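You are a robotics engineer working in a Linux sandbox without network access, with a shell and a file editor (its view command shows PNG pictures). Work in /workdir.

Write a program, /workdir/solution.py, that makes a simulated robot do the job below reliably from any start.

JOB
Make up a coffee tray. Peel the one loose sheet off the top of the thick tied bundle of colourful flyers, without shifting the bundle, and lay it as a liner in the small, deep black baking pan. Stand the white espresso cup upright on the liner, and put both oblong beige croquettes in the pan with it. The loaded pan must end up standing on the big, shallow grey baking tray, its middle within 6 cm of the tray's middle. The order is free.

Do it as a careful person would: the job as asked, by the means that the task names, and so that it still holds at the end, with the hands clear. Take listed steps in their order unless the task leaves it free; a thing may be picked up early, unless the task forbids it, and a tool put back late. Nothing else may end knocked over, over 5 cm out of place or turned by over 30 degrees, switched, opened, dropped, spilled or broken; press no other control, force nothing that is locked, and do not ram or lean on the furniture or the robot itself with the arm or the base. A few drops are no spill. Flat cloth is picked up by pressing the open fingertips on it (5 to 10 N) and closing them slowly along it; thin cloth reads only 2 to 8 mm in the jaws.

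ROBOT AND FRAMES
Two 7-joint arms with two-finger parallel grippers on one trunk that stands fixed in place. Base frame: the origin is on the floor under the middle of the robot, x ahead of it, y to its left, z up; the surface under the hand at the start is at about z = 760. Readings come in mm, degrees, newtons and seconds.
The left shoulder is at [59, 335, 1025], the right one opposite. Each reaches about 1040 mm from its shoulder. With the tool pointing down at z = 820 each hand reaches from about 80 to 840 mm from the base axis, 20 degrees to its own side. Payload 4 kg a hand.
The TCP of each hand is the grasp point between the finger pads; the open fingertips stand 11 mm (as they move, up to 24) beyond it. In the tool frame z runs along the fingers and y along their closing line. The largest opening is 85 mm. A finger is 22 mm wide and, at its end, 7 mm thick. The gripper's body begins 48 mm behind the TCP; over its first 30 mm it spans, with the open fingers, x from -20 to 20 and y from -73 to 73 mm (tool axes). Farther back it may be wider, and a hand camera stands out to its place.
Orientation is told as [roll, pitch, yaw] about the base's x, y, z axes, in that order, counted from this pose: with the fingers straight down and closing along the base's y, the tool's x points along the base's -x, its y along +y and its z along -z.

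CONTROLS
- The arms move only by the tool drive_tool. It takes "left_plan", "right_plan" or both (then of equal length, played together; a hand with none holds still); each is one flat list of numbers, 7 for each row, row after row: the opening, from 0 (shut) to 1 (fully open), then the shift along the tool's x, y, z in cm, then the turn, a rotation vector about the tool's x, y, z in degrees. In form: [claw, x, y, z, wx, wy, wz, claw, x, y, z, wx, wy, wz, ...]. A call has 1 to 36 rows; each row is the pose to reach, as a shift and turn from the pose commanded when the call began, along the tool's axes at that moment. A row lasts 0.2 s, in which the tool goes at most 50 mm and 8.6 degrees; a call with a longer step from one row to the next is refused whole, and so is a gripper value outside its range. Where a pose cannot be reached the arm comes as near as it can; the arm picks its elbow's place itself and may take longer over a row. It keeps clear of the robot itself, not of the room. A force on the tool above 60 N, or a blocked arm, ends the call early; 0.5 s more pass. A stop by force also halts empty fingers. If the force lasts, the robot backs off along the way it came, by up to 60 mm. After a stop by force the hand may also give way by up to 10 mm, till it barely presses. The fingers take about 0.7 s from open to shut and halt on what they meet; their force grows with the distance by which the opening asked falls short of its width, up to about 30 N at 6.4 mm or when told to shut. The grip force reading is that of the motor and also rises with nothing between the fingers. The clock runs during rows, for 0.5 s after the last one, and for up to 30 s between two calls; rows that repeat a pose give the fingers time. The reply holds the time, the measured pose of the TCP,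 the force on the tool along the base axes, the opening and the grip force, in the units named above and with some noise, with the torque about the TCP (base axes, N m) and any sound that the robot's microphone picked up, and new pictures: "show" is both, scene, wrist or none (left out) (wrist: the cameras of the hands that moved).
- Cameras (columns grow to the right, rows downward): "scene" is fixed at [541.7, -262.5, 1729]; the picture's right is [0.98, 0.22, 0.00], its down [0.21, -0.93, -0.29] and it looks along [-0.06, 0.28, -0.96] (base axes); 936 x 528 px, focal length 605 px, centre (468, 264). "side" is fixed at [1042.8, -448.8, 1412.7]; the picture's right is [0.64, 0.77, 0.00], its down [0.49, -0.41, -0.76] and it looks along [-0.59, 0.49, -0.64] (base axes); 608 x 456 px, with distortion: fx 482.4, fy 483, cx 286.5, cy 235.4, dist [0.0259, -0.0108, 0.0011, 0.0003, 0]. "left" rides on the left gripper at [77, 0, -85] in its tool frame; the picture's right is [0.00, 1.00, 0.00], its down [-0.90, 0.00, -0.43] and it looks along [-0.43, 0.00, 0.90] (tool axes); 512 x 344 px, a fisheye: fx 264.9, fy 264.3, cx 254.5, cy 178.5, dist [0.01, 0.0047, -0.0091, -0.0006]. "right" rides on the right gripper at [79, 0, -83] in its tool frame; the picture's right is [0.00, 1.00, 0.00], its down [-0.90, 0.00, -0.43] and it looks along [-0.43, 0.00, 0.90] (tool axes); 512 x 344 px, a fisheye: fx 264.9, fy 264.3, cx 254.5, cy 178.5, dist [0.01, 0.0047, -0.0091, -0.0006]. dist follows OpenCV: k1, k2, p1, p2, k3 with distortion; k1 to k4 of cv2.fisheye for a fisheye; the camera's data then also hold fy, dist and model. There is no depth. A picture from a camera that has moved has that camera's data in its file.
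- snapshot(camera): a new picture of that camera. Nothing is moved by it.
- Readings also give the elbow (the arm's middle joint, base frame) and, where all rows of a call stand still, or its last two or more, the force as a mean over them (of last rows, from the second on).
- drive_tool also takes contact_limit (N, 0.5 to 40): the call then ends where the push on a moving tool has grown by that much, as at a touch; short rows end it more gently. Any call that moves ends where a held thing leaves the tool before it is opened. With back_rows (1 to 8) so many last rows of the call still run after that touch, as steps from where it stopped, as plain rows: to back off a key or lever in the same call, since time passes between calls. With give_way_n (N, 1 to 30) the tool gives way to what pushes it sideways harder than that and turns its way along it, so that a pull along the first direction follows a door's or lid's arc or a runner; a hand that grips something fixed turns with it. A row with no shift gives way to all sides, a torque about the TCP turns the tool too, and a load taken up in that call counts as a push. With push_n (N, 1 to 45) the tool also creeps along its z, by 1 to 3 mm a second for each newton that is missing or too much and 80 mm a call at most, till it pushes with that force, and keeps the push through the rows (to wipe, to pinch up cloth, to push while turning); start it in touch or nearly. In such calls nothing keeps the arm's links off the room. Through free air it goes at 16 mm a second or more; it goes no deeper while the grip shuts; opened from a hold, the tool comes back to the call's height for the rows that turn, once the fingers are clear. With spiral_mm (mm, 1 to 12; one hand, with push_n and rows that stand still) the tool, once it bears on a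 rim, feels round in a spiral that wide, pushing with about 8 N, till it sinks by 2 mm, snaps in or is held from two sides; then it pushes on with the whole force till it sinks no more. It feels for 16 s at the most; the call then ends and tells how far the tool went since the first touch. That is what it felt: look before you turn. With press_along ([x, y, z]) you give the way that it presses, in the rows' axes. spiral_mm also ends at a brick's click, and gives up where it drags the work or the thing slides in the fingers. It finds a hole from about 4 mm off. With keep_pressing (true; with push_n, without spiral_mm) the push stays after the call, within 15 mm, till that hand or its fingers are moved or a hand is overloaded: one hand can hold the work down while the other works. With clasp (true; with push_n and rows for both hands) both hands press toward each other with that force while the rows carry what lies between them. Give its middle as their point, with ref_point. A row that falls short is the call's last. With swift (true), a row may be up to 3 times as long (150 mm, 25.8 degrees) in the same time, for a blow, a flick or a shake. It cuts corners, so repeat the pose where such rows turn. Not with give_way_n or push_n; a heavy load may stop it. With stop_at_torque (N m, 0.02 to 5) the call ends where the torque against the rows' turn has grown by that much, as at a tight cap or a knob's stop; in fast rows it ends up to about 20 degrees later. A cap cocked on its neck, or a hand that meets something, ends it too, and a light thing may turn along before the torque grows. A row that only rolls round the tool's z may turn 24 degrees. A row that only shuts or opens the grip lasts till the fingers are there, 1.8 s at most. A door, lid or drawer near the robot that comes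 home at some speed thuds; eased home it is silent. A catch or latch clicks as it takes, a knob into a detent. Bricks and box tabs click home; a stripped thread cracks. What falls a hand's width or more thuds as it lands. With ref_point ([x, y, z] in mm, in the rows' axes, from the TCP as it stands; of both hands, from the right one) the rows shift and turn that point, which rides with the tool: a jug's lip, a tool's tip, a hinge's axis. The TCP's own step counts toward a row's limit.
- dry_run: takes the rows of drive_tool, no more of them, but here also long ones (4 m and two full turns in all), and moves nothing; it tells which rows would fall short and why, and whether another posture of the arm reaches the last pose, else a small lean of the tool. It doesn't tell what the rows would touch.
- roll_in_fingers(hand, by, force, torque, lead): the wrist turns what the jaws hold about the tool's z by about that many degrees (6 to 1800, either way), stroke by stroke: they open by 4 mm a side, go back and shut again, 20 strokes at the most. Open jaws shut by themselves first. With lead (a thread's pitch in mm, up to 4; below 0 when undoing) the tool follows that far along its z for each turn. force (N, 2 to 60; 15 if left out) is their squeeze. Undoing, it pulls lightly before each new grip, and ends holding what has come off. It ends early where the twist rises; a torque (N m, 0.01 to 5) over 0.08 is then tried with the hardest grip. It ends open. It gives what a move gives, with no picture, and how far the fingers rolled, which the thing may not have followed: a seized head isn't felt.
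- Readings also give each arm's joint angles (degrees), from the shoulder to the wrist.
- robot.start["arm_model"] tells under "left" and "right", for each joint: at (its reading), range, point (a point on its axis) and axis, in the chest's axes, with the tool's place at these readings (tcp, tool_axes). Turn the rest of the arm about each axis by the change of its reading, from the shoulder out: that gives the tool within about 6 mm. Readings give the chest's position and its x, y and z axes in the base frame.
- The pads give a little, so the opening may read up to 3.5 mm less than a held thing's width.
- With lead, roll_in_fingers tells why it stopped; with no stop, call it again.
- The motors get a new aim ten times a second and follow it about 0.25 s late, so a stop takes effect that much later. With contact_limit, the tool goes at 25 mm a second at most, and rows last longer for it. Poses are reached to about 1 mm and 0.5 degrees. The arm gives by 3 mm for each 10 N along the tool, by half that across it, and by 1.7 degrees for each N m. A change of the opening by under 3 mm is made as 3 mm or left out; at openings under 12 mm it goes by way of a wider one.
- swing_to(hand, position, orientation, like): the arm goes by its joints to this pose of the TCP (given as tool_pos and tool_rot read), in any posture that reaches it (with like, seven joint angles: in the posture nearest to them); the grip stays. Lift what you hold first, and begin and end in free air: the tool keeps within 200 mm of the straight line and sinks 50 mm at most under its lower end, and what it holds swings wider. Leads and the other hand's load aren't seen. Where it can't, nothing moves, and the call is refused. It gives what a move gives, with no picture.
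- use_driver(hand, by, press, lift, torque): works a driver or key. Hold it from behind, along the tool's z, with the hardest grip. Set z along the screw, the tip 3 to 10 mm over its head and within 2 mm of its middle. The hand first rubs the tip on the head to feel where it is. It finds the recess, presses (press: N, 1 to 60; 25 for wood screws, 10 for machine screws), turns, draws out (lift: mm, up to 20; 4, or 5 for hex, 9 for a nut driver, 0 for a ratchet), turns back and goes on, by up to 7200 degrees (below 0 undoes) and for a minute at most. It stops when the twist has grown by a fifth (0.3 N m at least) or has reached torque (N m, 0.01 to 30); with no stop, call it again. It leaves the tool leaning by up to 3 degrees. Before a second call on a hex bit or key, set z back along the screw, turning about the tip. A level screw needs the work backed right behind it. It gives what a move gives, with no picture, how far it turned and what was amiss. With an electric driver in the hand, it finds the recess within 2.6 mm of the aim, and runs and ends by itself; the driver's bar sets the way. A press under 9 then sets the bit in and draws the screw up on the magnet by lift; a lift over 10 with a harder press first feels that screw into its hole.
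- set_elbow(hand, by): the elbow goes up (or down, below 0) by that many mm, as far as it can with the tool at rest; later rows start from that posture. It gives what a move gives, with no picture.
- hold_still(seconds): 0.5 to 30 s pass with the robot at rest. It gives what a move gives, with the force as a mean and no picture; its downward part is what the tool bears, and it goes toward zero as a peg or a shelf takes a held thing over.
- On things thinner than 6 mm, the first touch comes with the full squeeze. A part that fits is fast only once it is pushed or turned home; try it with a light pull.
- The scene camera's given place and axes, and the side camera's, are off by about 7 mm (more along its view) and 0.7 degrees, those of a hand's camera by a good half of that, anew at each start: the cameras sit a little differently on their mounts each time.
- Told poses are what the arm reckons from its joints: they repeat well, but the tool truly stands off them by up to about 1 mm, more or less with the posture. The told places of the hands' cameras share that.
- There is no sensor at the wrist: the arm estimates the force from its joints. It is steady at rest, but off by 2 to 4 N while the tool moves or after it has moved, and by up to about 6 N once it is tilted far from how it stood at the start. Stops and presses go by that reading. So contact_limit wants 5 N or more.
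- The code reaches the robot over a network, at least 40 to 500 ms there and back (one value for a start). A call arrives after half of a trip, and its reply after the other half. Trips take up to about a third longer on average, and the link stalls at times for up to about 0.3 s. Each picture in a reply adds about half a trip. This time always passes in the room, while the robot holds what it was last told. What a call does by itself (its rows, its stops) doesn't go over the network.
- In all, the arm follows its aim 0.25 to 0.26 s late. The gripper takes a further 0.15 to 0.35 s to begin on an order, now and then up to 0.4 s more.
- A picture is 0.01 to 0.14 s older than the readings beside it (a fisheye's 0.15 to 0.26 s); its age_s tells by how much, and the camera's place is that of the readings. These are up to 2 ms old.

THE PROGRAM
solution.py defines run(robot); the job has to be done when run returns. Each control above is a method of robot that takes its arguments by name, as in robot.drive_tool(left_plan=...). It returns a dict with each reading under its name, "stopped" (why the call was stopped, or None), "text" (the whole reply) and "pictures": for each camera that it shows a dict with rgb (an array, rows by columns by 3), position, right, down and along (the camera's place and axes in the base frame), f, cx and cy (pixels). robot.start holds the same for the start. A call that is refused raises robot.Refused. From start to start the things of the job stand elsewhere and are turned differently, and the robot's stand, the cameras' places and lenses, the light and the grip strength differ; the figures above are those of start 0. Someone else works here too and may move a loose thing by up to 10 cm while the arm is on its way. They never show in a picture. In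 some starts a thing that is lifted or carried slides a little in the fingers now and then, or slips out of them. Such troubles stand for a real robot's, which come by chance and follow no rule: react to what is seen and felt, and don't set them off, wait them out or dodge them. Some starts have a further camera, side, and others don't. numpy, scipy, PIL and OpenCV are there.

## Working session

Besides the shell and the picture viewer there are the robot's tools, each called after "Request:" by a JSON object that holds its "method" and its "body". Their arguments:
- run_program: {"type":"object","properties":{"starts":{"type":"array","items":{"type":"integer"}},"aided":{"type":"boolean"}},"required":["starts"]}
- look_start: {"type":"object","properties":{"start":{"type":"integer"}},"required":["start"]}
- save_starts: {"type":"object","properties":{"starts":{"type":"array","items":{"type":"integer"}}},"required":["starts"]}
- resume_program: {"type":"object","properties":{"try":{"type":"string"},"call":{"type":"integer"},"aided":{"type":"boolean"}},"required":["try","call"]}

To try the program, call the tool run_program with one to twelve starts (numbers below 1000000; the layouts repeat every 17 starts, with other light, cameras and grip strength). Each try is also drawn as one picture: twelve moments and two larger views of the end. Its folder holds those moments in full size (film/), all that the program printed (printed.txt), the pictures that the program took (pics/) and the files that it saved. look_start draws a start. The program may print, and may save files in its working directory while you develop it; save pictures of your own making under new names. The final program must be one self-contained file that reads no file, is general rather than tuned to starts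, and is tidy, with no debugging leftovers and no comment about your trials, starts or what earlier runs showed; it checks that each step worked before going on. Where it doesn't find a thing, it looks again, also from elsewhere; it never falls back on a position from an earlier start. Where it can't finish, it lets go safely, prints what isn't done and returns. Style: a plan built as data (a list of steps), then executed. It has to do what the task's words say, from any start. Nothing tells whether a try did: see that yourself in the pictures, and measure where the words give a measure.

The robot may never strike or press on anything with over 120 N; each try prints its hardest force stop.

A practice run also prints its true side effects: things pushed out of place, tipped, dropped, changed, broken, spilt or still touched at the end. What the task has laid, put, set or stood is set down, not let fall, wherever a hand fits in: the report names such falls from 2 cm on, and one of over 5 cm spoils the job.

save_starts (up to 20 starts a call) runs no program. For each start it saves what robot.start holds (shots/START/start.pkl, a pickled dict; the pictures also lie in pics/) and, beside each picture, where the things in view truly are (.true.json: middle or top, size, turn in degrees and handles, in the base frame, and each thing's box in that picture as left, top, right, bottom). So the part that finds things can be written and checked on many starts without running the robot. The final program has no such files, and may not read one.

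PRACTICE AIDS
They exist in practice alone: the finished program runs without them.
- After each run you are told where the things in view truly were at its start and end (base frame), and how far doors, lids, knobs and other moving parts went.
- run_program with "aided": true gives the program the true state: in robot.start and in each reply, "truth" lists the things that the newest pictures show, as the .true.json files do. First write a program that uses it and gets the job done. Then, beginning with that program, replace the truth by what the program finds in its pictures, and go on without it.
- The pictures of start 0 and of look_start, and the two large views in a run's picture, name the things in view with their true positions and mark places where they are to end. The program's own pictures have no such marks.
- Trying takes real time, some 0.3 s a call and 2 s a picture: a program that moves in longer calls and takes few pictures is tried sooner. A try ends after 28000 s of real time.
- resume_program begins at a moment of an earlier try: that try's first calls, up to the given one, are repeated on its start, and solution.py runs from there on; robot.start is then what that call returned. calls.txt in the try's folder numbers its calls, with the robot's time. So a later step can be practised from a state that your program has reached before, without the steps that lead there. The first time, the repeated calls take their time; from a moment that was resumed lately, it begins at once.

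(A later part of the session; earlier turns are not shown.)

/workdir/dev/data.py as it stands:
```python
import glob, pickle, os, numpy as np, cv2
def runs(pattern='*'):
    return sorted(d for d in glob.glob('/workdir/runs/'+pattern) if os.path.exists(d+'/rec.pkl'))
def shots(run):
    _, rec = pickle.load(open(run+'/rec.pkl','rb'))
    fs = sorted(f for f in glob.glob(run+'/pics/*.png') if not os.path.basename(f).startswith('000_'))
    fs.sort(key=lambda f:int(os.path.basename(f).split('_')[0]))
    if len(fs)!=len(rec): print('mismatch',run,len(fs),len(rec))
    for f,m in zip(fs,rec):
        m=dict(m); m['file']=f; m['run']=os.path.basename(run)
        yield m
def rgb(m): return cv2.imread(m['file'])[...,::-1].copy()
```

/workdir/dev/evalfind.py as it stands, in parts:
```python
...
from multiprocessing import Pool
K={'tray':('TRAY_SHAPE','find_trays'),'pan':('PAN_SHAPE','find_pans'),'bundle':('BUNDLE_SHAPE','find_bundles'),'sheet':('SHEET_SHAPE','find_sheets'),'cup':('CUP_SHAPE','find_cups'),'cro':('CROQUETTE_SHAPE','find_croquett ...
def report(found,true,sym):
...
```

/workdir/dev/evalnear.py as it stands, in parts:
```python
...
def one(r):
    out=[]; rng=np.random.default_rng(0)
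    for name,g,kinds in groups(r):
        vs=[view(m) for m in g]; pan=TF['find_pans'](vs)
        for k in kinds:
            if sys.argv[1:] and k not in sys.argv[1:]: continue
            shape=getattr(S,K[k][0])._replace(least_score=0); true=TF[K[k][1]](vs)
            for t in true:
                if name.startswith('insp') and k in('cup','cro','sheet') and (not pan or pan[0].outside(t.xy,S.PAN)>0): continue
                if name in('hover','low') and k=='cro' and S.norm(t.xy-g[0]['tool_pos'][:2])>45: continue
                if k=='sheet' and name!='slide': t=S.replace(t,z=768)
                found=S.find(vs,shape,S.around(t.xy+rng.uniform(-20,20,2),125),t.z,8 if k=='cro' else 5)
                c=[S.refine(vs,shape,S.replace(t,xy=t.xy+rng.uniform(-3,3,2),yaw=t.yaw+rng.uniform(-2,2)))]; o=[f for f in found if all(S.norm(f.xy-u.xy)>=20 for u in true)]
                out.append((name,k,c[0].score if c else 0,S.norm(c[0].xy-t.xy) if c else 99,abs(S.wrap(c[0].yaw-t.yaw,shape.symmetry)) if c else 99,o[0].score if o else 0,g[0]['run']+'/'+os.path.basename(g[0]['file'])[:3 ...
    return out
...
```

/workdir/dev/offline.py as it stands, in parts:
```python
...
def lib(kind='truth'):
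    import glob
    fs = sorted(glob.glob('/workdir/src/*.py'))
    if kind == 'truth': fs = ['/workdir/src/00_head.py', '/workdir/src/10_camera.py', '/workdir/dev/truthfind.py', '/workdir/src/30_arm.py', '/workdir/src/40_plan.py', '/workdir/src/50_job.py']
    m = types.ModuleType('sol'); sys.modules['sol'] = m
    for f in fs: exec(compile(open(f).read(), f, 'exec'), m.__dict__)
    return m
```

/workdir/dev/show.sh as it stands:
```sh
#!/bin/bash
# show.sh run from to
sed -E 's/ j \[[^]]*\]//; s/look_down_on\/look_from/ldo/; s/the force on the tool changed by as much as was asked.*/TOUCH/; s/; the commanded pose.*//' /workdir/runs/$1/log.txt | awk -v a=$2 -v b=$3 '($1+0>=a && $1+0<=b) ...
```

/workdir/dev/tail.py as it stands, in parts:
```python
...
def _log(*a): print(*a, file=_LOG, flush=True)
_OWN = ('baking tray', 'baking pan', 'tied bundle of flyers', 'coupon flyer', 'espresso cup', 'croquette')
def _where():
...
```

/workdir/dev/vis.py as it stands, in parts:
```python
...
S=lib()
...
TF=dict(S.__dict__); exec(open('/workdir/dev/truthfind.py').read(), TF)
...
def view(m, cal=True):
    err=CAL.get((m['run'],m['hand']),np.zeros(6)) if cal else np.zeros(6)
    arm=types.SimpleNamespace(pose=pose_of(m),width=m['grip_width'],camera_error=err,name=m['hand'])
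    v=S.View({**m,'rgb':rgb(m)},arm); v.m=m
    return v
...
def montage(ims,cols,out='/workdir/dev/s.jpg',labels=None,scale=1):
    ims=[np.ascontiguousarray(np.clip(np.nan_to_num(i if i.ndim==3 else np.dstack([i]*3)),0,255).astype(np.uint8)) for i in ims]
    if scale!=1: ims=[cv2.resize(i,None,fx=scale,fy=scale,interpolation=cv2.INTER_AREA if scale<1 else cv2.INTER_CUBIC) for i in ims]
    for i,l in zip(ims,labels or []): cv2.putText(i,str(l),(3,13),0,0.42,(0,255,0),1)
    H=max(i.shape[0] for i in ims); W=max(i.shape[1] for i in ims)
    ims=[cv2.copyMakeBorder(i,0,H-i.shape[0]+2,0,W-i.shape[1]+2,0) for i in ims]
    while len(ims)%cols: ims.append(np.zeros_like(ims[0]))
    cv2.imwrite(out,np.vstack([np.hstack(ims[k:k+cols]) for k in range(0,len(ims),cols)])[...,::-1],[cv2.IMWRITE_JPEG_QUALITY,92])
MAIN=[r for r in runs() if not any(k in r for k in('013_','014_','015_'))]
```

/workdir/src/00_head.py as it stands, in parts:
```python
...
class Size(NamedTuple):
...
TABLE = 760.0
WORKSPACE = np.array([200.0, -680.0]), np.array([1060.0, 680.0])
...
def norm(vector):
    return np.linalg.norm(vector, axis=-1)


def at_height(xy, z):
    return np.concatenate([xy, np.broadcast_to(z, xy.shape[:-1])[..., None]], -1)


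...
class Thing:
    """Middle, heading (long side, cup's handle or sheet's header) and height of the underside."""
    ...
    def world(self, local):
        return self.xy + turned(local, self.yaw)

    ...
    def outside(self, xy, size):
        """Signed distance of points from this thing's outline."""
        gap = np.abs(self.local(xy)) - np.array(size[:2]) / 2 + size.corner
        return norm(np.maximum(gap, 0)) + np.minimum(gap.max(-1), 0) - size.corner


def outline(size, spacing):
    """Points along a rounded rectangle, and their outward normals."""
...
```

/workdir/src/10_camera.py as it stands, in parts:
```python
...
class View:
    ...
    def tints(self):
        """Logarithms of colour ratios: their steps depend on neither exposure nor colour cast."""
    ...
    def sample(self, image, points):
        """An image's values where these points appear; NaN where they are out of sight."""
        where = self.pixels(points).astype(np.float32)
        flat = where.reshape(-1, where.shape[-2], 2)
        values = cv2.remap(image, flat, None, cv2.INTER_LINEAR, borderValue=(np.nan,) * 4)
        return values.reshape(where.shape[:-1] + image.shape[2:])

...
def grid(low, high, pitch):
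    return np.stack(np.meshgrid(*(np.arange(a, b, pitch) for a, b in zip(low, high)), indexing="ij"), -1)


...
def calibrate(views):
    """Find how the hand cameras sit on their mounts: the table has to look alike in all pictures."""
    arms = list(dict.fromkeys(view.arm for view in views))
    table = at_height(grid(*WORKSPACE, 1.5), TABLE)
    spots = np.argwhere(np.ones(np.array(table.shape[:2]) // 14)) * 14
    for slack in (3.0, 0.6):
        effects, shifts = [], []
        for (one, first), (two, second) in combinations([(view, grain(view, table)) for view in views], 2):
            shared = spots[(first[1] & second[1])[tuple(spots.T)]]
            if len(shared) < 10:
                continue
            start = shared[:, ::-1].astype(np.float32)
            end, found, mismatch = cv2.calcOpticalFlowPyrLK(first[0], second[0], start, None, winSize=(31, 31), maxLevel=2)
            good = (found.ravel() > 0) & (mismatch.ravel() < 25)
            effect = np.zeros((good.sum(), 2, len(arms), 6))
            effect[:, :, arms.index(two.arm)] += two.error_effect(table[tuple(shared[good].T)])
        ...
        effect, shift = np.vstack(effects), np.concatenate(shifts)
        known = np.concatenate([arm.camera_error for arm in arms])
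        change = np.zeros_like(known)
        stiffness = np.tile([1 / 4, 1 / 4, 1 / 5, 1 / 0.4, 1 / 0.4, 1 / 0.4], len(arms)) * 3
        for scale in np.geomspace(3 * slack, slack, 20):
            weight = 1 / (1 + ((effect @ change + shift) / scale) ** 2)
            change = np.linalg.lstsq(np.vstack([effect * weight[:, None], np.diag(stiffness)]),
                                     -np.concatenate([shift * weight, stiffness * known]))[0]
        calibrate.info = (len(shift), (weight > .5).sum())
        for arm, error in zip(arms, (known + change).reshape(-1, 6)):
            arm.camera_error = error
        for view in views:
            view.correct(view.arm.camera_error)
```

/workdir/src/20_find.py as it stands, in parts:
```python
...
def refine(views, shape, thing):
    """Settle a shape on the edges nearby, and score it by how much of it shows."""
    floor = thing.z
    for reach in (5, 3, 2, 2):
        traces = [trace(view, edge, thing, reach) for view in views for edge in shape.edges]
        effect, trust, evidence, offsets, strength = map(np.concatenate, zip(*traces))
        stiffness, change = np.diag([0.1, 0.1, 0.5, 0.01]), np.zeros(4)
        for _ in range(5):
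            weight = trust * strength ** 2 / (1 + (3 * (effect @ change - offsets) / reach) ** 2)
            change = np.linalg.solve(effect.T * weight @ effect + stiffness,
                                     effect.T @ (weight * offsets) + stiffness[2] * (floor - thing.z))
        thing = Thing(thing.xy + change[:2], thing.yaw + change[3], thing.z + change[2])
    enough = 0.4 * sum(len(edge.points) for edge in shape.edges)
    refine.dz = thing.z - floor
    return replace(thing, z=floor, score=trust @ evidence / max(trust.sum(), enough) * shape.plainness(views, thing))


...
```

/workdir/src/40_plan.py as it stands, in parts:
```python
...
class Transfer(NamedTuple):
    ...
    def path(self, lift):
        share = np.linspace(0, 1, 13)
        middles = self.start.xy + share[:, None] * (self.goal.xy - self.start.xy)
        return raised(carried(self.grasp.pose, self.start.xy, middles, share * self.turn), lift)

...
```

View /workdir/dev/s.jpg

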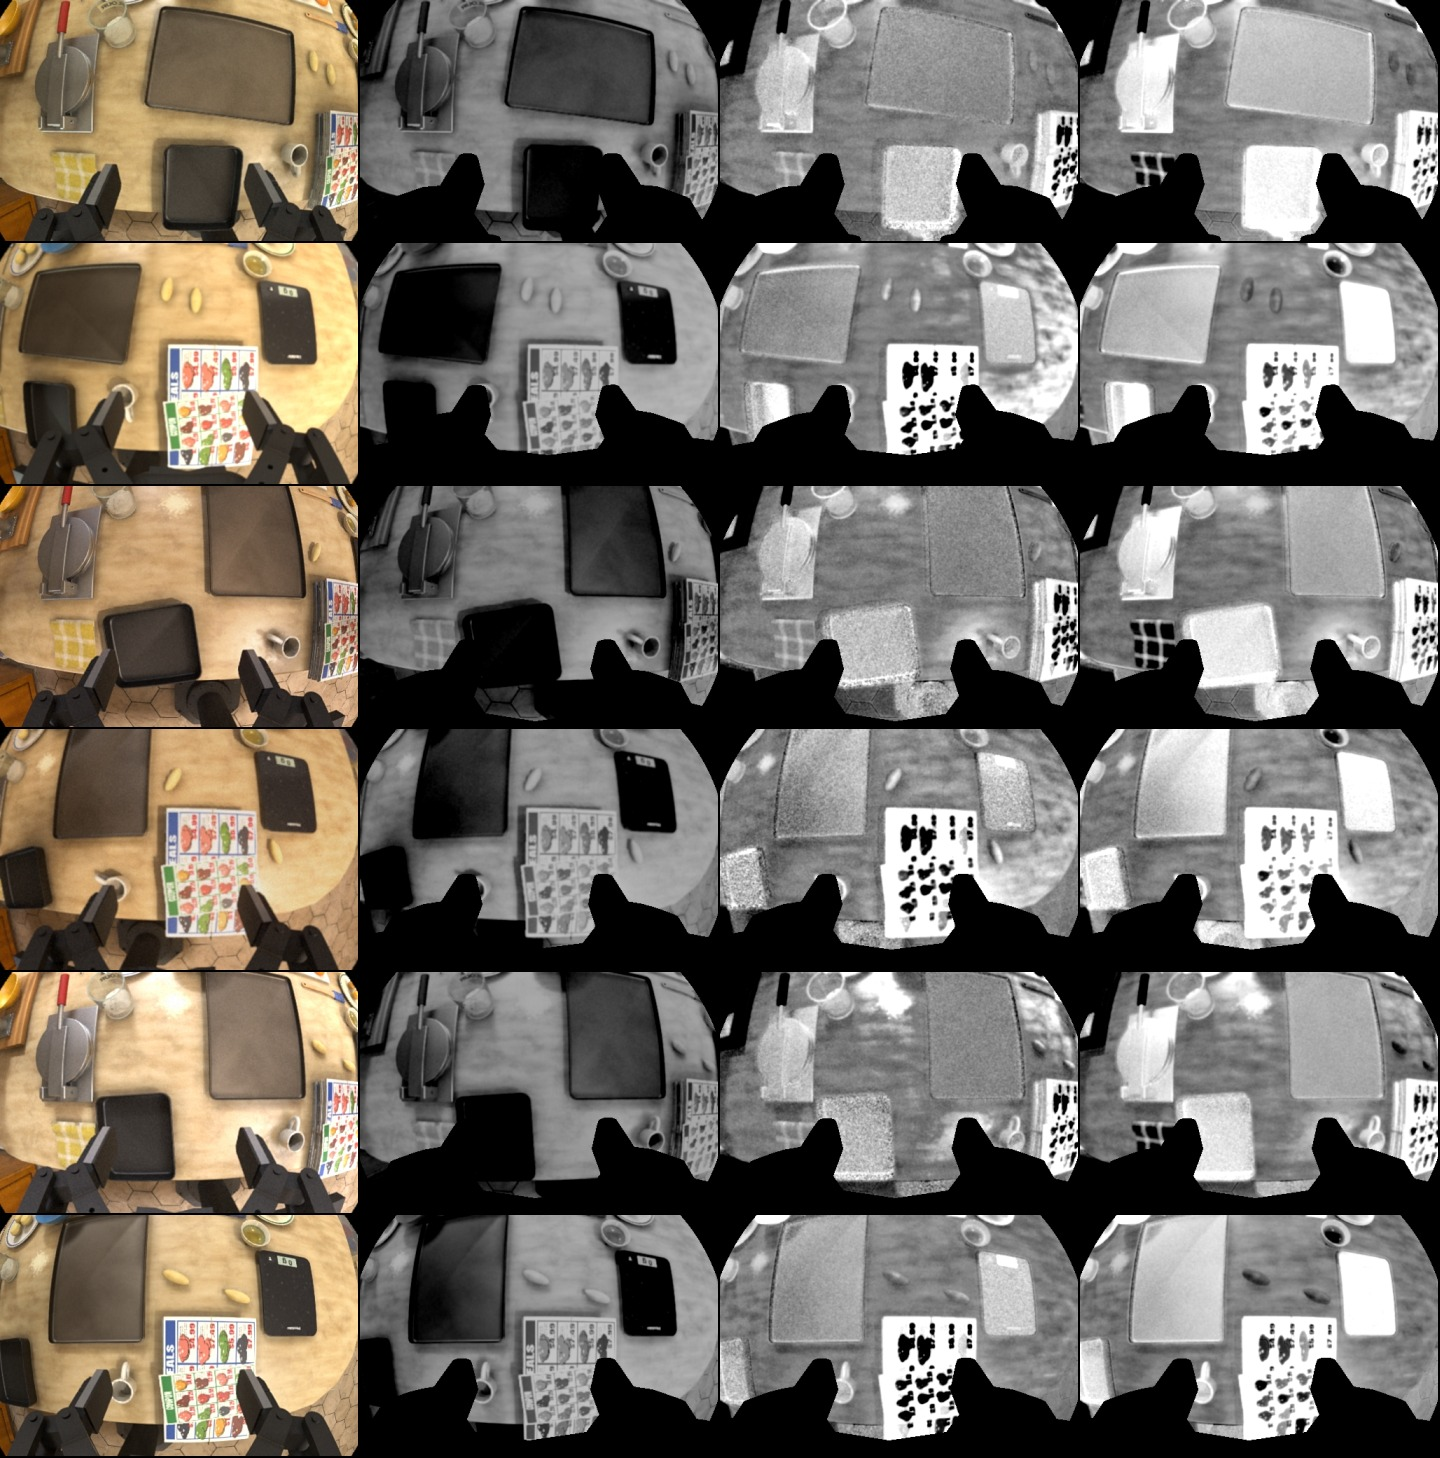

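```bash
cd /workdir; python3 - <<'EOF'
import re
p='src/10_camera.py'; s=open(p).read()
s=s.replace("        calibrate.info = (len(shift), (weight > .5).sum())\n","")
s=s.replace("        effects, shifts = [], []\n","        effects, shifts = [np.zeros((0, 6 * len(arms)))], [np.zeros(0)]\n")
open(p,'w').write(s)
p='src/20_find.py'; s=open(p).read()
s=s.replace("    refine.dz = thing.z - floor\n","")
s+='''

def shows_table(view):
    """The pixels that have the colour of the table top, which is the commonest light one."""
    colours = np.dstack([view.tints[name] for name in ("light", "green", "blue")]) / np.float32([0.5, 0.08, 0.15])
    samples = colours[view.clear][::20]
    wood = np.median(samples[samples[:, 0] > np.median(samples[:, 0])], 0)
    for _ in range(5):
        wood = np.average(samples, 0, np.exp(-8 * norm(samples - wood) ** 2))
    return np.where(view.clear, np.abs(colours - wood).max(-1) < 1, np.nan).astype(np.float32)


class Clutter:
    """What else stands on the table: all the room that no picture shows to be empty."""
    PITCH, TALLEST = 6.0, 130.0

    def __init__(self, views, known):
        plane = grid(*WORKSPACE, self.PITCH)
        masks = [shows_table(view) for view in views]
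        filled = np.all([thing.outside(plane, size) > 9 for thing, size in known], 0)
        layers = []
        for height in np.arange(0, self.TALLEST, self.PITCH):
            level = at_height(plane, TABLE + height)
            filled = ndimage.binary_opening(filled & ~np.any(
                [view.sample(mask, level) > 0.9 for view, mask in zip(views, masks)], 0), np.ones((2, 2)))
            layers.append(filled)
        solid = np.dstack(layers + [np.zeros_like(filled)] * 8)
        self.distances = self.PITCH * (ndimage.distance_transform_edt(~solid) - ndimage.distance_transform_edt(solid))

    def distance(self, points):
        cells = (points - [*WORKSPACE[0], TABLE]) / self.PITCH
        return ndimage.map_coordinates(self.distances, np.moveaxis(cells, -1, 0), order=1, mode="nearest")
'''
open(p,'w').write(s)
EOF
cat > dev/clut1.py <<'EOF'
import sys,time; sys.path.insert(0,'/workdir/dev')
from vis import *
import warnings; warnings.simplefilter('ignore')
own = ('baking tray', 'baking pan', 'tied bundle of flyers', 'coupon flyer', 'espresso cup', 'croquette')
ims=[]
for r in [MAIN[int(a)] for a in sys.argv[1:]]:
    vs=[view(m) for m in shots(r) if m['where'].startswith('survey')][:6]
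    cup=TF['find_cups'](vs)[0]
    known=[(TF['find_trays'](vs)[0],S.TRAY),(TF['find_pans'](vs)[0],S.PAN),(TF['find_bundles'](vs)[0],S.BUNDLE),(TF['find_sheets'](vs)[0],S.SHEET),(cup,S.Size(130,53,50,26))]+[(c,S.CROQUETTE) for c in TF['find_croquettes'](vs)]
    t=time.time(); c=S.Clutter(vs,known); print(time.time()-t)
    H=(c.distances<0).sum(2)*6.
    im=cv2.applyColorMap(np.uint8(np.clip(H*1.9,0,255)),cv2.COLORMAP_JET)[...,::-1].copy(); im[H==0]=40
    im=cv2.resize(im,None,fx=3,fy=3,interpolation=cv2.INTER_NEAREST)
    px=lambda xy:((xy-S.WORKSPACE[0])/2+1.5)[...,::-1].astype(np.int32)
    for th,sz in known: cv2.polylines(im,[px(th.world(S.outline(sz,5)[0]))],True,(255,255,255),1)
    seen={}
    for v in vs:
        for t in v.picture['truth']:
            if t['name'] not in own and 'size' in t: seen[t['name'],tuple(t['centre'])]=t
    for t in seen.values():
        th=S.Thing(np.array(t['centre'][:2]),t.get('yaw') or 0); cv2.polylines(im,[px(th.world(S.outline(S.Size(*t['size'],1),5)[0]))],True,(255,0,255),1)
    im=np.ascontiguousarray(im[::-1,::-1])
    for t in seen.values():
        p=px(np.array(t['centre'][:2])); cv2.putText(im,f"{t['name'][:6]}{t['centre'][2]+t['size'][2]/2-760:.0f}",(int(im.shape[1]-p[0]-25),int(im.shape[0]-p[1])),0,0.35,(255,255,255),1)
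    ims.append(im)
montage(ims,2)
EOF
python3 dev/clut1.py 1 4 9 11 13 15
```

```text
0.9463474750518799
0.7206225395202637
0.5655345916748047
0.6101558208465576
0.6115784645080566
0.5839271545410156
```

View /workdir/dev/s.jpg

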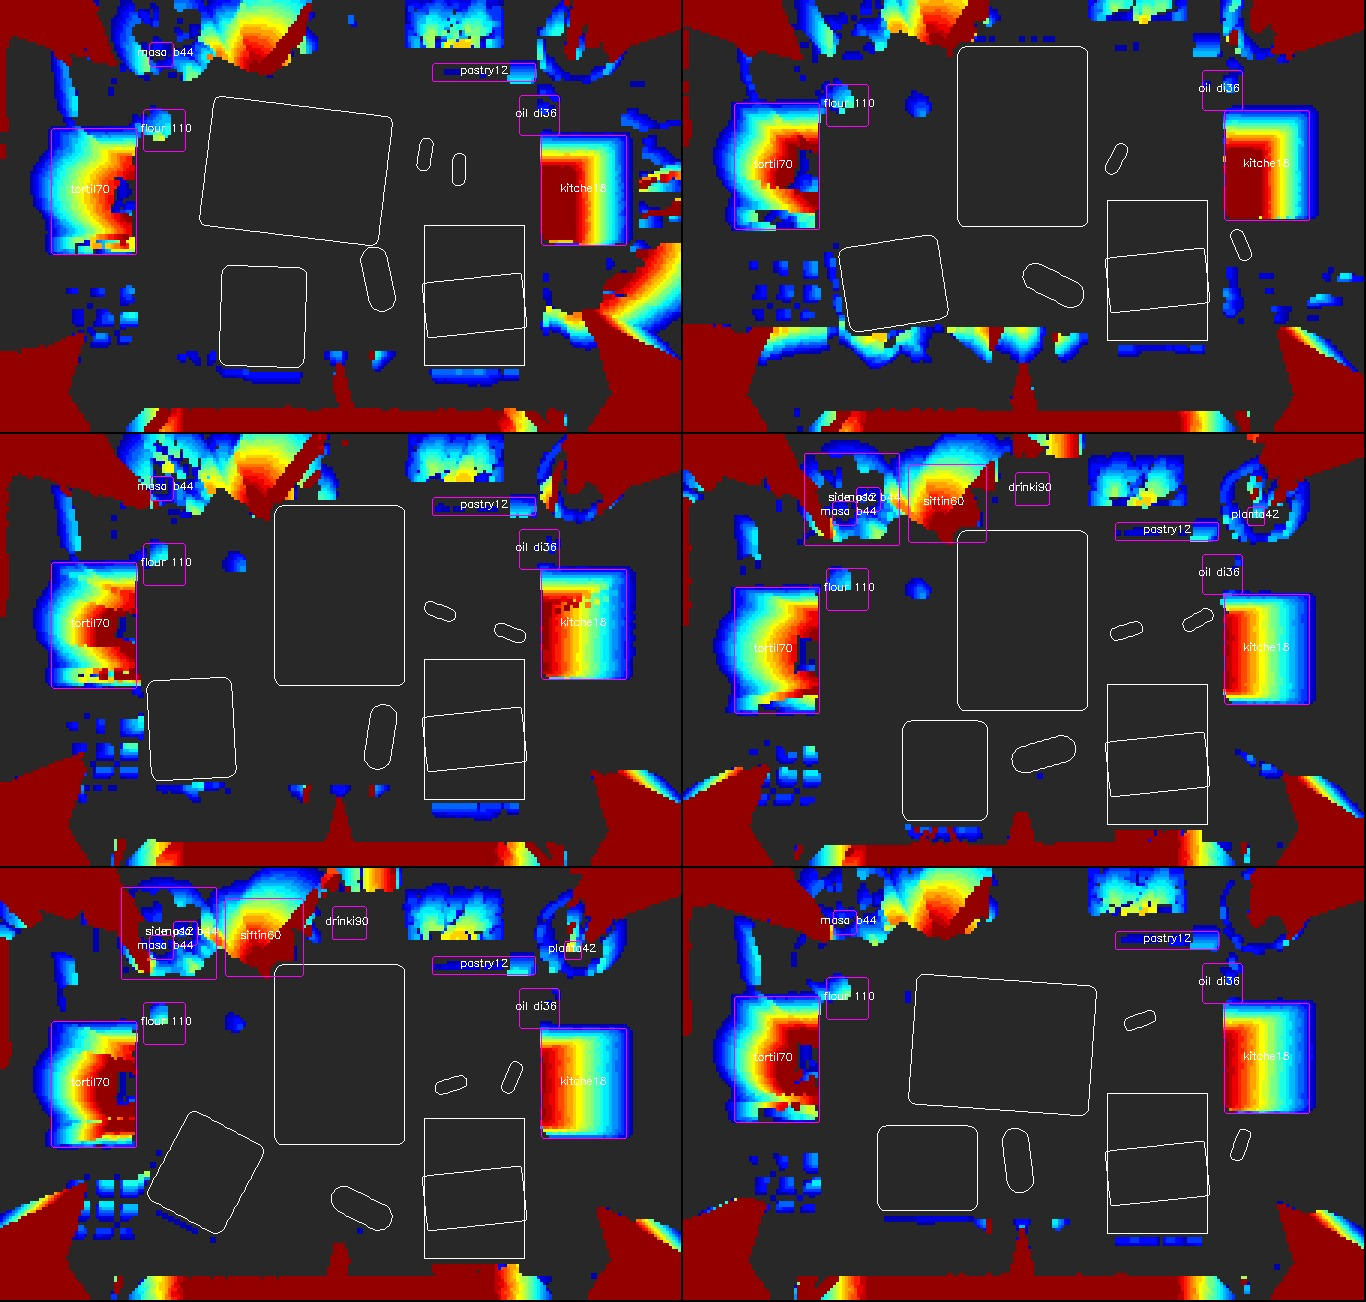

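```bash
cd /workdir; python3 - <<'EOF'
p='src/20_find.py'; s=open(p).read()
s=s[:s.index('def shows_table')]
s+='''def shows_table(view):
    """The pixels that are smooth and of the table top's colour, which is the commonest light one."""
    colours = np.dstack([view.tints[name] for name in ("light", "green", "blue")]) / np.float32([0.5, 0.1, 0.17])
    samples = colours[view.clear][::20]
    wood = np.median(samples[samples[:, 0] > np.median(samples[:, 0])], 0)
    for _ in range(5):
        wood = np.average(samples, 0, np.exp(-8 * norm(samples - wood) ** 2))
    steep = ndimage.gaussian_gradient_magnitude(view.tints["white"], 1.0) > 0.025
    plain = ndimage.binary_opening((np.abs(colours - wood).max(-1) < 1) & ~steep, iterations=5)
    return np.where(view.clear, plain, np.nan).astype(np.float32)


class Clutter:
    """What else stands on the table: the room that the pictures show, but never as empty."""
    PITCH, TALLEST = 6.0, 100.0

    def __init__(self, views, known):
        plane = grid(*WORKSPACE, self.PITCH)
        masks = [shows_table(view) for view in views]
        filled = np.all([thing.outside(plane, size) > 14 for thing, size in known], 0)
        layers = []
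        for height in np.arange(0, self.TALLEST, self.PITCH):
            level = at_height(plane, TABLE + height)
            empty = np.fmax.reduce([view.sample(mask, level) for view, mask in zip(views, masks)])
            filled = ndimage.binary_opening(filled & (empty < 0.9), np.ones((3, 3)))
            layers.append(filled)
        self.distances = self.PITCH * ndimage.distance_transform_edt(~np.dstack(layers + 8 * [filled & False]))

    def distance(self, points):
        cells = (points - [*WORKSPACE[0], TABLE]) / self.PITCH
        return ndimage.map_coordinates(self.distances, np.moveaxis(cells, -1, 0), order=1, mode="nearest")
'''
open(p,'w').write(s)
EOF
sed -i 's/c.distances<0/c.distances<=0/; s/H\*1.9/H*2.4/' dev/clut1.py; python3 dev/clut1.py 1 4 9 11 13 15
```

```text
0.7480244636535645
0.6931307315826416
0.692293643951416
0.6991186141967773
0.698591947555542
0.6931822299957275
```

View /workdir/dev/s.jpg

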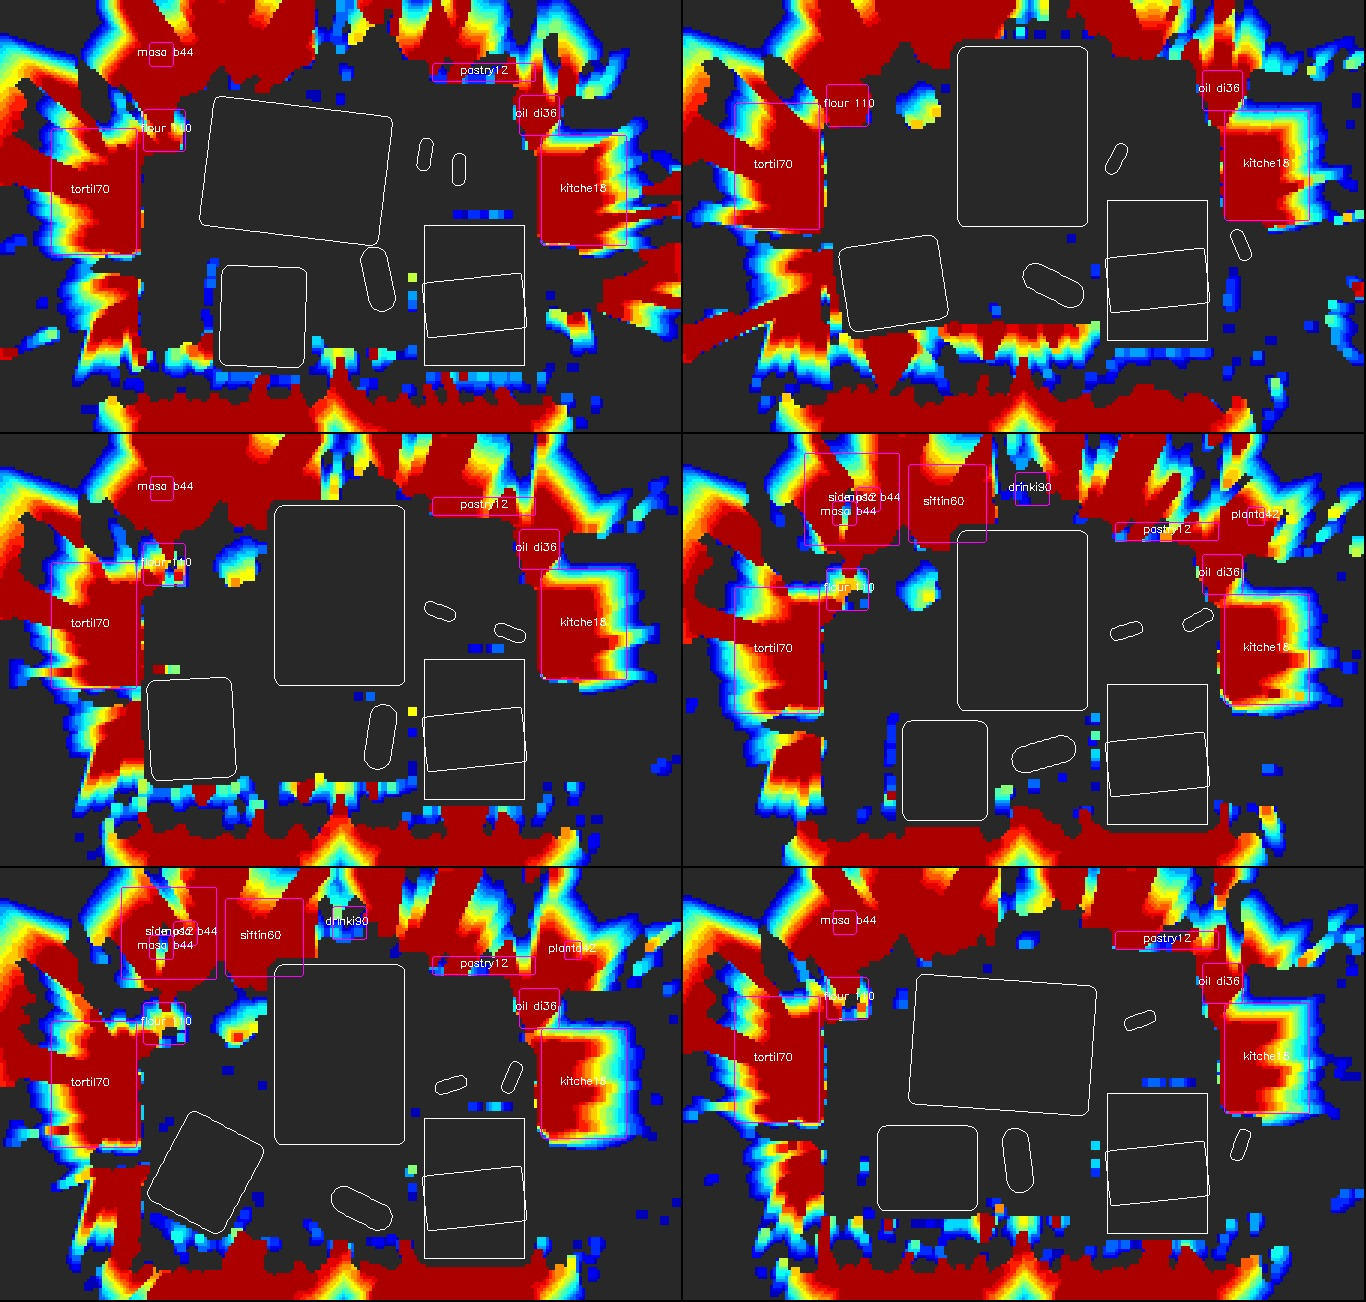

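```bash
cd /workdir; dev/show.sh 016_start15 26 36 260; echo; dev/show.sh 016_start4 22 36 200; echo; dev/show.sh 011_start4 22 34 200; grep -l -i "left the\|slid" runs/*/log.txt; grep -h -o "stopped in row.*" runs/*/log.txt | sed -E 's/row [0-9]+/row N/' | cut -c1-110 | sort | uniq -c
```

```text
26 PIC left put_pan_on_tray/move/approach/look
27 58.4 L put_pan_on_tray/move/approach/travel/go/play [450, 339, 837] [1, 0, 107] F [0.5, 1.1, 1.8] w 31.9 0.0  
28 59.1 L put_pan_on_tray/move/approach/look/grip/play [451, 339, 838] [0, 0, 107] F [0.9, 1.3, 2.0] w 31.9 0.0  
29 PIC left put_pan_on_tray/move/approach/look
30 62.2 L put_pan_on_tray/move/feel_to/play [452, 340, 799] [0, 0, 107] F [1.5, 0.6, 2.1] w 31.9 0.1  
31 63.8 L put_pan_on_tray/move/grip/play [452, 340, 799] [0, 0, 107] F [1.2, 1.1, 2.0] w 3.0 28.0  
32 65.6 L put_pan_on_tray/move/go/play [490, 263, 844] [0, 0, 122] F [-0.9, 2.0, 0.7] w 0.0 24.3 stopped in row 7 (left hand): the held thing left the tool
33 67.0 L let_go/grip/play [490, 263, 844] [0, 0, 122] F [-1.1, 1.9, 0.9] w 16.0 0.0  
34 68.5 L let_go/rise/go/play [490, 263, 935] [0, 0, 122] F [0.4, 1.1, -0.2] w 16.0 0.1  
35 71.3 L survey/look_from/travel/play [535, 200, 1070] [0, 25, -180] F [-0.1, 0.0, 1.1] w 83.2 0.1  
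36 72.1 L survey/look_from/look/grip/play [535, 200, 1071] [0, 25, 180] F [-0.2, 0.0, 1.0] w 83.2 0.0  
cpu 4.485825725

22 57.0 R put_pan_on_tray/move/approach/travel/play [556, -80, 992] [0, 0, -130] F [0.4, -0.6, -1.1] w 85.1 0.1  
23 61.7 R put_pan_on_tray/move/approach/travel/play [511, 162, 937] [0, 0, 9] F [-0.6, 0.5, -2.3] w 85.1 0.1  
24 62.8 R put_pan_on_tray/move/approach/travel/go/play [510, 160, 902] [0, 0, 9] F [1.3, -1.0, -1.3] w 85.1 0.1  
25 63.6 R put_pan_on_tray/move/approach/look/grip/play [510, 160, 902] [0, 0, 9] F [1.4, -1.1, -1.3] w 85.1 0.1  
26 PIC right put_pan_on_tray/move/approach/look
27 65.0 R put_pan_on_tray/move/approach/travel/go/play [509, 160, 838] [0, 0, 9] F [0.4, -0.4, 0.6] w 31.9 0.2  
28 65.8 R put_pan_on_tray/move/approach/look/grip/play [509, 161, 838] [0, 0, 9] F [0.2, -0.4, 0.7] w 31.9 0.1  
29 PIC right put_pan_on_tray/move/approach/look
30 69.0 R put_pan_on_tray/move/feel_to/play [510, 161, 798] [0, 0, 9] F [0.2, 0.7, -0.6] w 31.9 0.0  
31 70.8 R put_pan_on_tray/move/grip/play [509, 161, 798] [0, 0, 9] F [0.4, 0.4, -0.9] w 2.9 38.2  
32 75.7 R put_pan_on_tray/move/go/play [668, -2, 844] [0, 0, -90] F [1.7, -0.9, -5.1] w 2.9 38.4  
33 76.4 R put_pan_on_tray/move/look/grip/play [668, -2, 844] [0, 0, -90] F [1.1, 0.4, -4.0] w 2.9 38.6  
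34 PIC right put_pan_on_tray/move/look ('baking pan', [766.0, -1.0, 826.0], -90.0, 0)
35 78.1 R put_pan_on_tray/move/go/play [669, -1, 820] [0, 0, -90] F [0.3, -0.5, -6.3] w 2.9 38.5  
36 80.2 R put_pan_on_tray/move/feel_to/play [671, 0, 805] [0, 0, -90] F [-1.8, -0.4, -1.4] w 2.9 38.7 stopped in row 7 (right hand): TOUCH
Traceback (most recent call last):
  File "solution.py", line 880, in run
    step.act(job)
    ~~~~~~~~^^^^^
  File "solution.py", line 812, in lay_liner
    arm.go(beside, speed=100)
    ~~~~~~^^^^^^^^^^^^^^^^^^^
  File "solution.py", line 301, in go
    raise Setback(f"{self.name} arm: {stopped}")
<run_path>.Setback: right arm: the pose is out of reach

During handling of the above exception, another exception occurred:

Traceback (most recent call last):
  File "solution.py", line 932, in run
    _run(_Spy(robot))
    ~~~~^^^^^^^^^^^^^
  File "solution.py", line 883, in run
    job.let_go()
    ~~~~~~~~~~^^
  File "solution.py", line 760, in let_go
    arm.rise()
    ~~~~~~~~^^
  File "solution.py", line 326, in rise
    self.go(self.aloft(pose))
    ~~~~~~~^^^^^^^^^^^^^^^^^^
  File "solution.py", line 301, in go
    raise Setback(f"{self.name} arm: {stopped}")
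<run_path>.Setback: right arm: the pose is out of reach

cpu 1.313819053

22 53.1 R put_pan_on_tray/move/approach/make_way_for/travel [399, -470, 1051] [0, 0, 130] F [0.5, -0.8, -1.6] w 85.1 0.1  
23 55.5 L put_pan_on_tray/move/approach/travel [480, 355, 935] [0, -10, -171] F [-1.2, 0.6, -0.9] w 85.1 0.0  
24 56.6 L put_pan_on_tray/move/approach/travel/go [481, 356, 904] [0, -10, -171] F [-0.9, -0.5, 0.3] w 85.1 0.1  
25 57.4 L put_pan_on_tray/move/approach/look/grip [481, 356, 904] [0, -10, -171] F [-1.0, -0.4, 0.3] w 85.1 0.1  
26 PIC left put_pan_on_tray/move/approach/look
27 58.9 L put_pan_on_tray/move/go [481, 355, 839] [0, -10, -171] F [-0.1, 0.1, -0.9] w 31.9 0.1  
28 61.9 L put_pan_on_tray/move/feel_to [481, 355, 799] [0, -10, -171] F [-0.7, -0.1, -1.4] w 31.9 0.1  
29 63.6 L put_pan_on_tray/move/grip [481, 355, 799] [0, -10, -171] F [-0.3, -0.2, -2.3] w 0.0 33.0  
30 64.8 L let_go/grip [481, 355, 799] [0, -10, -171] F [-0.3, -0.3, -2.2] w 16.1 0.0  
31 66.5 L let_go/rise/go [480, 355, 936] [0, -10, -171] F [-0.3, -0.8, -1.1] w 16.1 0.1  
32 68.8 L survey/look_from/travel [534, 199, 1070] [0, 25, 180] F [2.6, 2.4, -1.7] w 84.7 0.1  
33 69.6 L survey/look_from/look/grip [534, 200, 1070] [0, 25, 180] F [2.6, 2.5, -1.8] w 84.7 0.1  
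34 PIC left survey/look_from/look ('baking pan', [545.0, 234.0, 780.0], 9.0, 0)
cpu 5.443894343
runs/004_start1/log.txt
runs/004_start8/log.txt
runs/005_start1/log.txt
runs/006_start13/log.txt
runs/007_start13/log.txt
runs/009_start1/log.txt
runs/011_start4/log.txt
runs/012_start8/log.txt
runs/016_start10/log.txt
runs/016_start12/log.txt
runs/016_start14/log.txt
runs/016_start15/log.txt
runs/016_start16/log.txt
runs/016_start4/log.txt
runs/016_start9/log.txt
      2 stopped in row N (left hand): the force on the tool changed by as much as was asked; the  
     27 stopped in row N (left hand): the force on the tool changed by as much as was asked; the c 
     27 stopped in row N (left hand): the force on the tool changed by as much as was asked; the commanded p 
      5 stopped in row N (left hand): the held thing left the tool; the commanded pose is now the  
      1 stopped in row N (left hand): the held thing left the tool; the commanded pose is now the measured o 
      1 stopped in row N (right hand): the force on the tool changed by as much as was asked; the  
      3 stopped in row N (right hand): the force on the tool changed by as much as was asked; the commanded 
     49 stopped in row N (right hand): the force on the tool changed by as much as was asked; the commanded  
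      1 stopped in row N (right hand): the held thing left the tool; the commanded pose is now the 
      6 stopped in row N (right hand): the held thing left the tool; the commanded pose is now the measured  
```

```bash
cd /workdir; grep "left the tool" runs/*/log.txt | sed -E 's/ j \[[^]]*\]//; s/stopped in row/row/; s/; the commanded.*//; s/\/log.txt//' | cut -c1-200; cat runs/016_start4/printed.txt; dev/show.sh 016_start4 44 64 170 | grep -v "^ \|^Trace\|^$"
```

```text
runs/004_start1:peel t 42.2 left [443.2, -163.8, 866.7, 185.9, -0.1, -0.0] err 161.6 F [0.4, 0.7, -1.1] T [0.12, -0.04, -0.02] w 0.0 30.0 ext 754 row 3 (left hand): the held thing left the tool
runs/004_start8:peel t 55.2 left [444.0, -164.1, 867.6, 185.9, -0.1, 0.1] err 160.6 F [0.2, 1.7, 0.0] T [-0.06, 0.03, -0.23] w 0.0 28.1 ext 754 row 3 (left hand): the held thing left the tool
runs/005_start1:peel t 18.2 left [444.7, -165.0, 867.2, 185.7, 0.2, -0.1] err 38.2 F [1.1, 0.4, 0.3] T [0.11, -0.07, 0.06] w 0.0 29.9 ext 663 row 4 (left hand): the held thing left the tool
runs/005_start1:peel t 57.5 left [413.9, -183.9, 861.0, 159.5, -0.2, -0.2] err 44.4 F [0.6, 0.9, -1.1] T [-0.04, -0.01, -0.05] w 0.0 29.4 ext 660 row 3 (left hand): the held thing left the tool
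runs/007_start13: t 101.3 right [626.6, -140.0, 787.9, -100.9, -0.1, -0.1] err 0.0 F [0.5, 2.0, 2.5] T [-0.32, -0.11, 0.14] w 32.0 0.0 ext 605 row 2 (right hand): the held thing left the tool
runs/007_start13:lift t 152.3 left [425.2, 3.0, 869.6, 103.1, -0.2, -0.5] err 0.6 F [0.0, -0.2, 0.5] T [-0.01, 0.03, 0.03] w 31.6 0.1 ext 519 row 5 (left hand): the held thing left the tool
runs/009_start1:13 217.5 R grip [662, -227, 789] [0, 10, -61] F [0.0, -0.7, -0.5] w 25.9 0.1 row 3 (right hand): the held thing left the tool
runs/009_start1:30 251.1 R grip [742, -150, 789] [0, 15, -175] F [-1.6, -0.9, -0.4] w 24.4 3.3 row 3 (right hand): the held thing left the tool
runs/009_start1:32 254.1 R grip [742, -150, 790] [0, 15, -175] F [-1.5, -0.8, -0.6] w 24.1 1.5 row 2 (right hand): the held thing left the tool
runs/009_start1:33 256.7 R grip [742, -150, 790] [0, 15, -175] F [-1.5, -0.8, -0.7] w 23.3 2.9 row 3 (right hand): the held thing left the tool
runs/011_start4:123 224.6 R put_croquette/move/grip [571, -438, 788] [0, 10, -157] F [0.9, 0.0, 0.5] w 22.0 0.0 row 3 (right hand): the held thing left the tool
runs/012_start8:91 371.7 R trial/grip [772, -229, 788] [0, 10, -114] F [1.6, 1.4, 0.1] w 20.8 24.0 row 1 (right hand): the held thing left the tool
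runs/016_start15:32 65.6 L put_pan_on_tray/move/go/play [490, 263, 844] [0, 0, 122] F [-0.9, 2.0, 0.7] w 0.0 24.3 row 7 (left hand): the held thing left the tool
lay the loose sheet in the pan: right arm: the pose is out of reach
he pose is out of reach

During handling of the above exception, another exception occurred:

Traceback (most recent call last):
  File "solution.py", line 932, in run
    _run(_Spy(robot))
    ~~~~^^^^^^^^^^^^^
  File "solution.py", line 883, in run
    job.let_go()
    ~~~~~~~~~~^^
  File "solution.py", line 760, in let_go
    arm.rise()
    ~~~~~~~~^^
  File "solution.py", line 326, in rise
    self.go(self.aloft(pose))
    ~~~~~~~^^^^^^^^^^^^^^^^^^
  File "solution.py", line 301, in go
    raise Setback(f"{self.name} arm: {stopped}")
<run_path>.Setback: right arm: the pose is out of reach

44 93.2 R put_pan_on_tray/inspect/ldo/look/grip/play [742, -49, 952] [8, 24, -118] F [0.5, 0.3, 0.3] w 85.1 0.0  
45 PIC right put_pan_on_tray/inspect/ldo/look
46 95.9 R lay_liner/slide_sheet_over_edge/travel/play [496, -231, 989] [0, 0, -174] F [1.8, -0.1, -0.9] w 85.1 0.1  
47 96.6 R lay_liner/slide_sheet_over_edge/look/grip/play [496, -231, 989] [0, 0, -174] F [1.9, -0.5, -1.7] w 85.1 0.2  
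48 PIC right lay_liner/slide_sheet_over_edge/look
49 98.5 R lay_liner/slide_sheet_over_edge/drag/travel/go/play [494, -220, 880] [0, 0, -174] F [-0.7, 0.4, -0.1] w 0.0 34.5  
50 99.6 R lay_liner/slide_sheet_over_edge/drag/go/play [495, -218, 849] [0, 0, -174] F [0.3, 0.2, -0.8] w 0.0 34.5  
51 101.3 R lay_liner/slide_sheet_over_edge/drag/feel_to/play [495, -219, 841] [0, 0, -174] F [-1.8, -0.2, 1.0] w 0.0 34.2 stopped in row 6 (right hand): TOUCH
52 102.3 R lay_liner/slide_sheet_over_edge/drag/grip/play [496, -219, 841] [0, 0, -174] F [-1.6, -0.4, 6.4] w 0.0 34.1  
53 105.2 R lay_liner/slide_sheet_over_edge/drag/go/play [491, -183, 841] [0, 0, -174] F [-1.8, -2.4, 7.3] w 0.0 34.7  
54 106.6 R lay_liner/slide_sheet_over_edge/drag/go/play [490, -182, 877] [0, 0, -174] F [-0.4, -0.2, -2.6] w 0.0 34.6  
55 108.0 R lay_liner/slide_sheet_over_edge/travel/rise/go/play [490, -183, 935] [0, 0, -174] F [-0.4, -0.1, -0.6] w 0.0 34.1  
56 109.4 R lay_liner/slide_sheet_over_edge/travel/play [495, -230, 989] [0, 0, -174] F [0.5, 1.3, -2.1] w 85.1 0.0  
57 110.1 R lay_liner/slide_sheet_over_edge/look/grip/play [495, -230, 990] [0, 0, -174] F [0.8, 2.0, -2.8] w 85.1 0.1  
58 PIC right lay_liner/slide_sheet_over_edge/look ('coupon flyer', [496.0, -234.0, 816.0], None, None, [[453.0, -339.0, 816.0], [562.0, -326.0, 816.0], [539.0, -128.0, 81
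59 113.5 R lay_liner/travel/play [480, -85, 935] [62, 0, -174] F [-0.3, -0.3, -4.2] w 35.2 0.0  
60 114.9 R lay_liner/travel/go/play [479, -86, 887] [62, 0, -174] F [-0.9, 1.7, -4.4] w 35.2 0.3  
61 117.2 R lay_liner/go/play [480, -90, 841] [61, 1, -173] F [-7.8, -1.9, 35.0] w 32.8 0.1  
62 119.8 R let_go/grip/play [481, -90, 846] [61, 1, -173] F [0.7, -2.1, 4.4] w 48.4 0.0  
63 121.3 R let_go/rise/go/play [482, -90, 910] [62, 0, -173] F [-0.1, -1.3, -5.5] w 49.3 0.1  
<run_path>.Setback: right arm: the pose is out of reach
During handling of the above exception, another exception occurred:
<run_path>.Setback: right arm: the pose is out of reach
cpu 1.313819053
```

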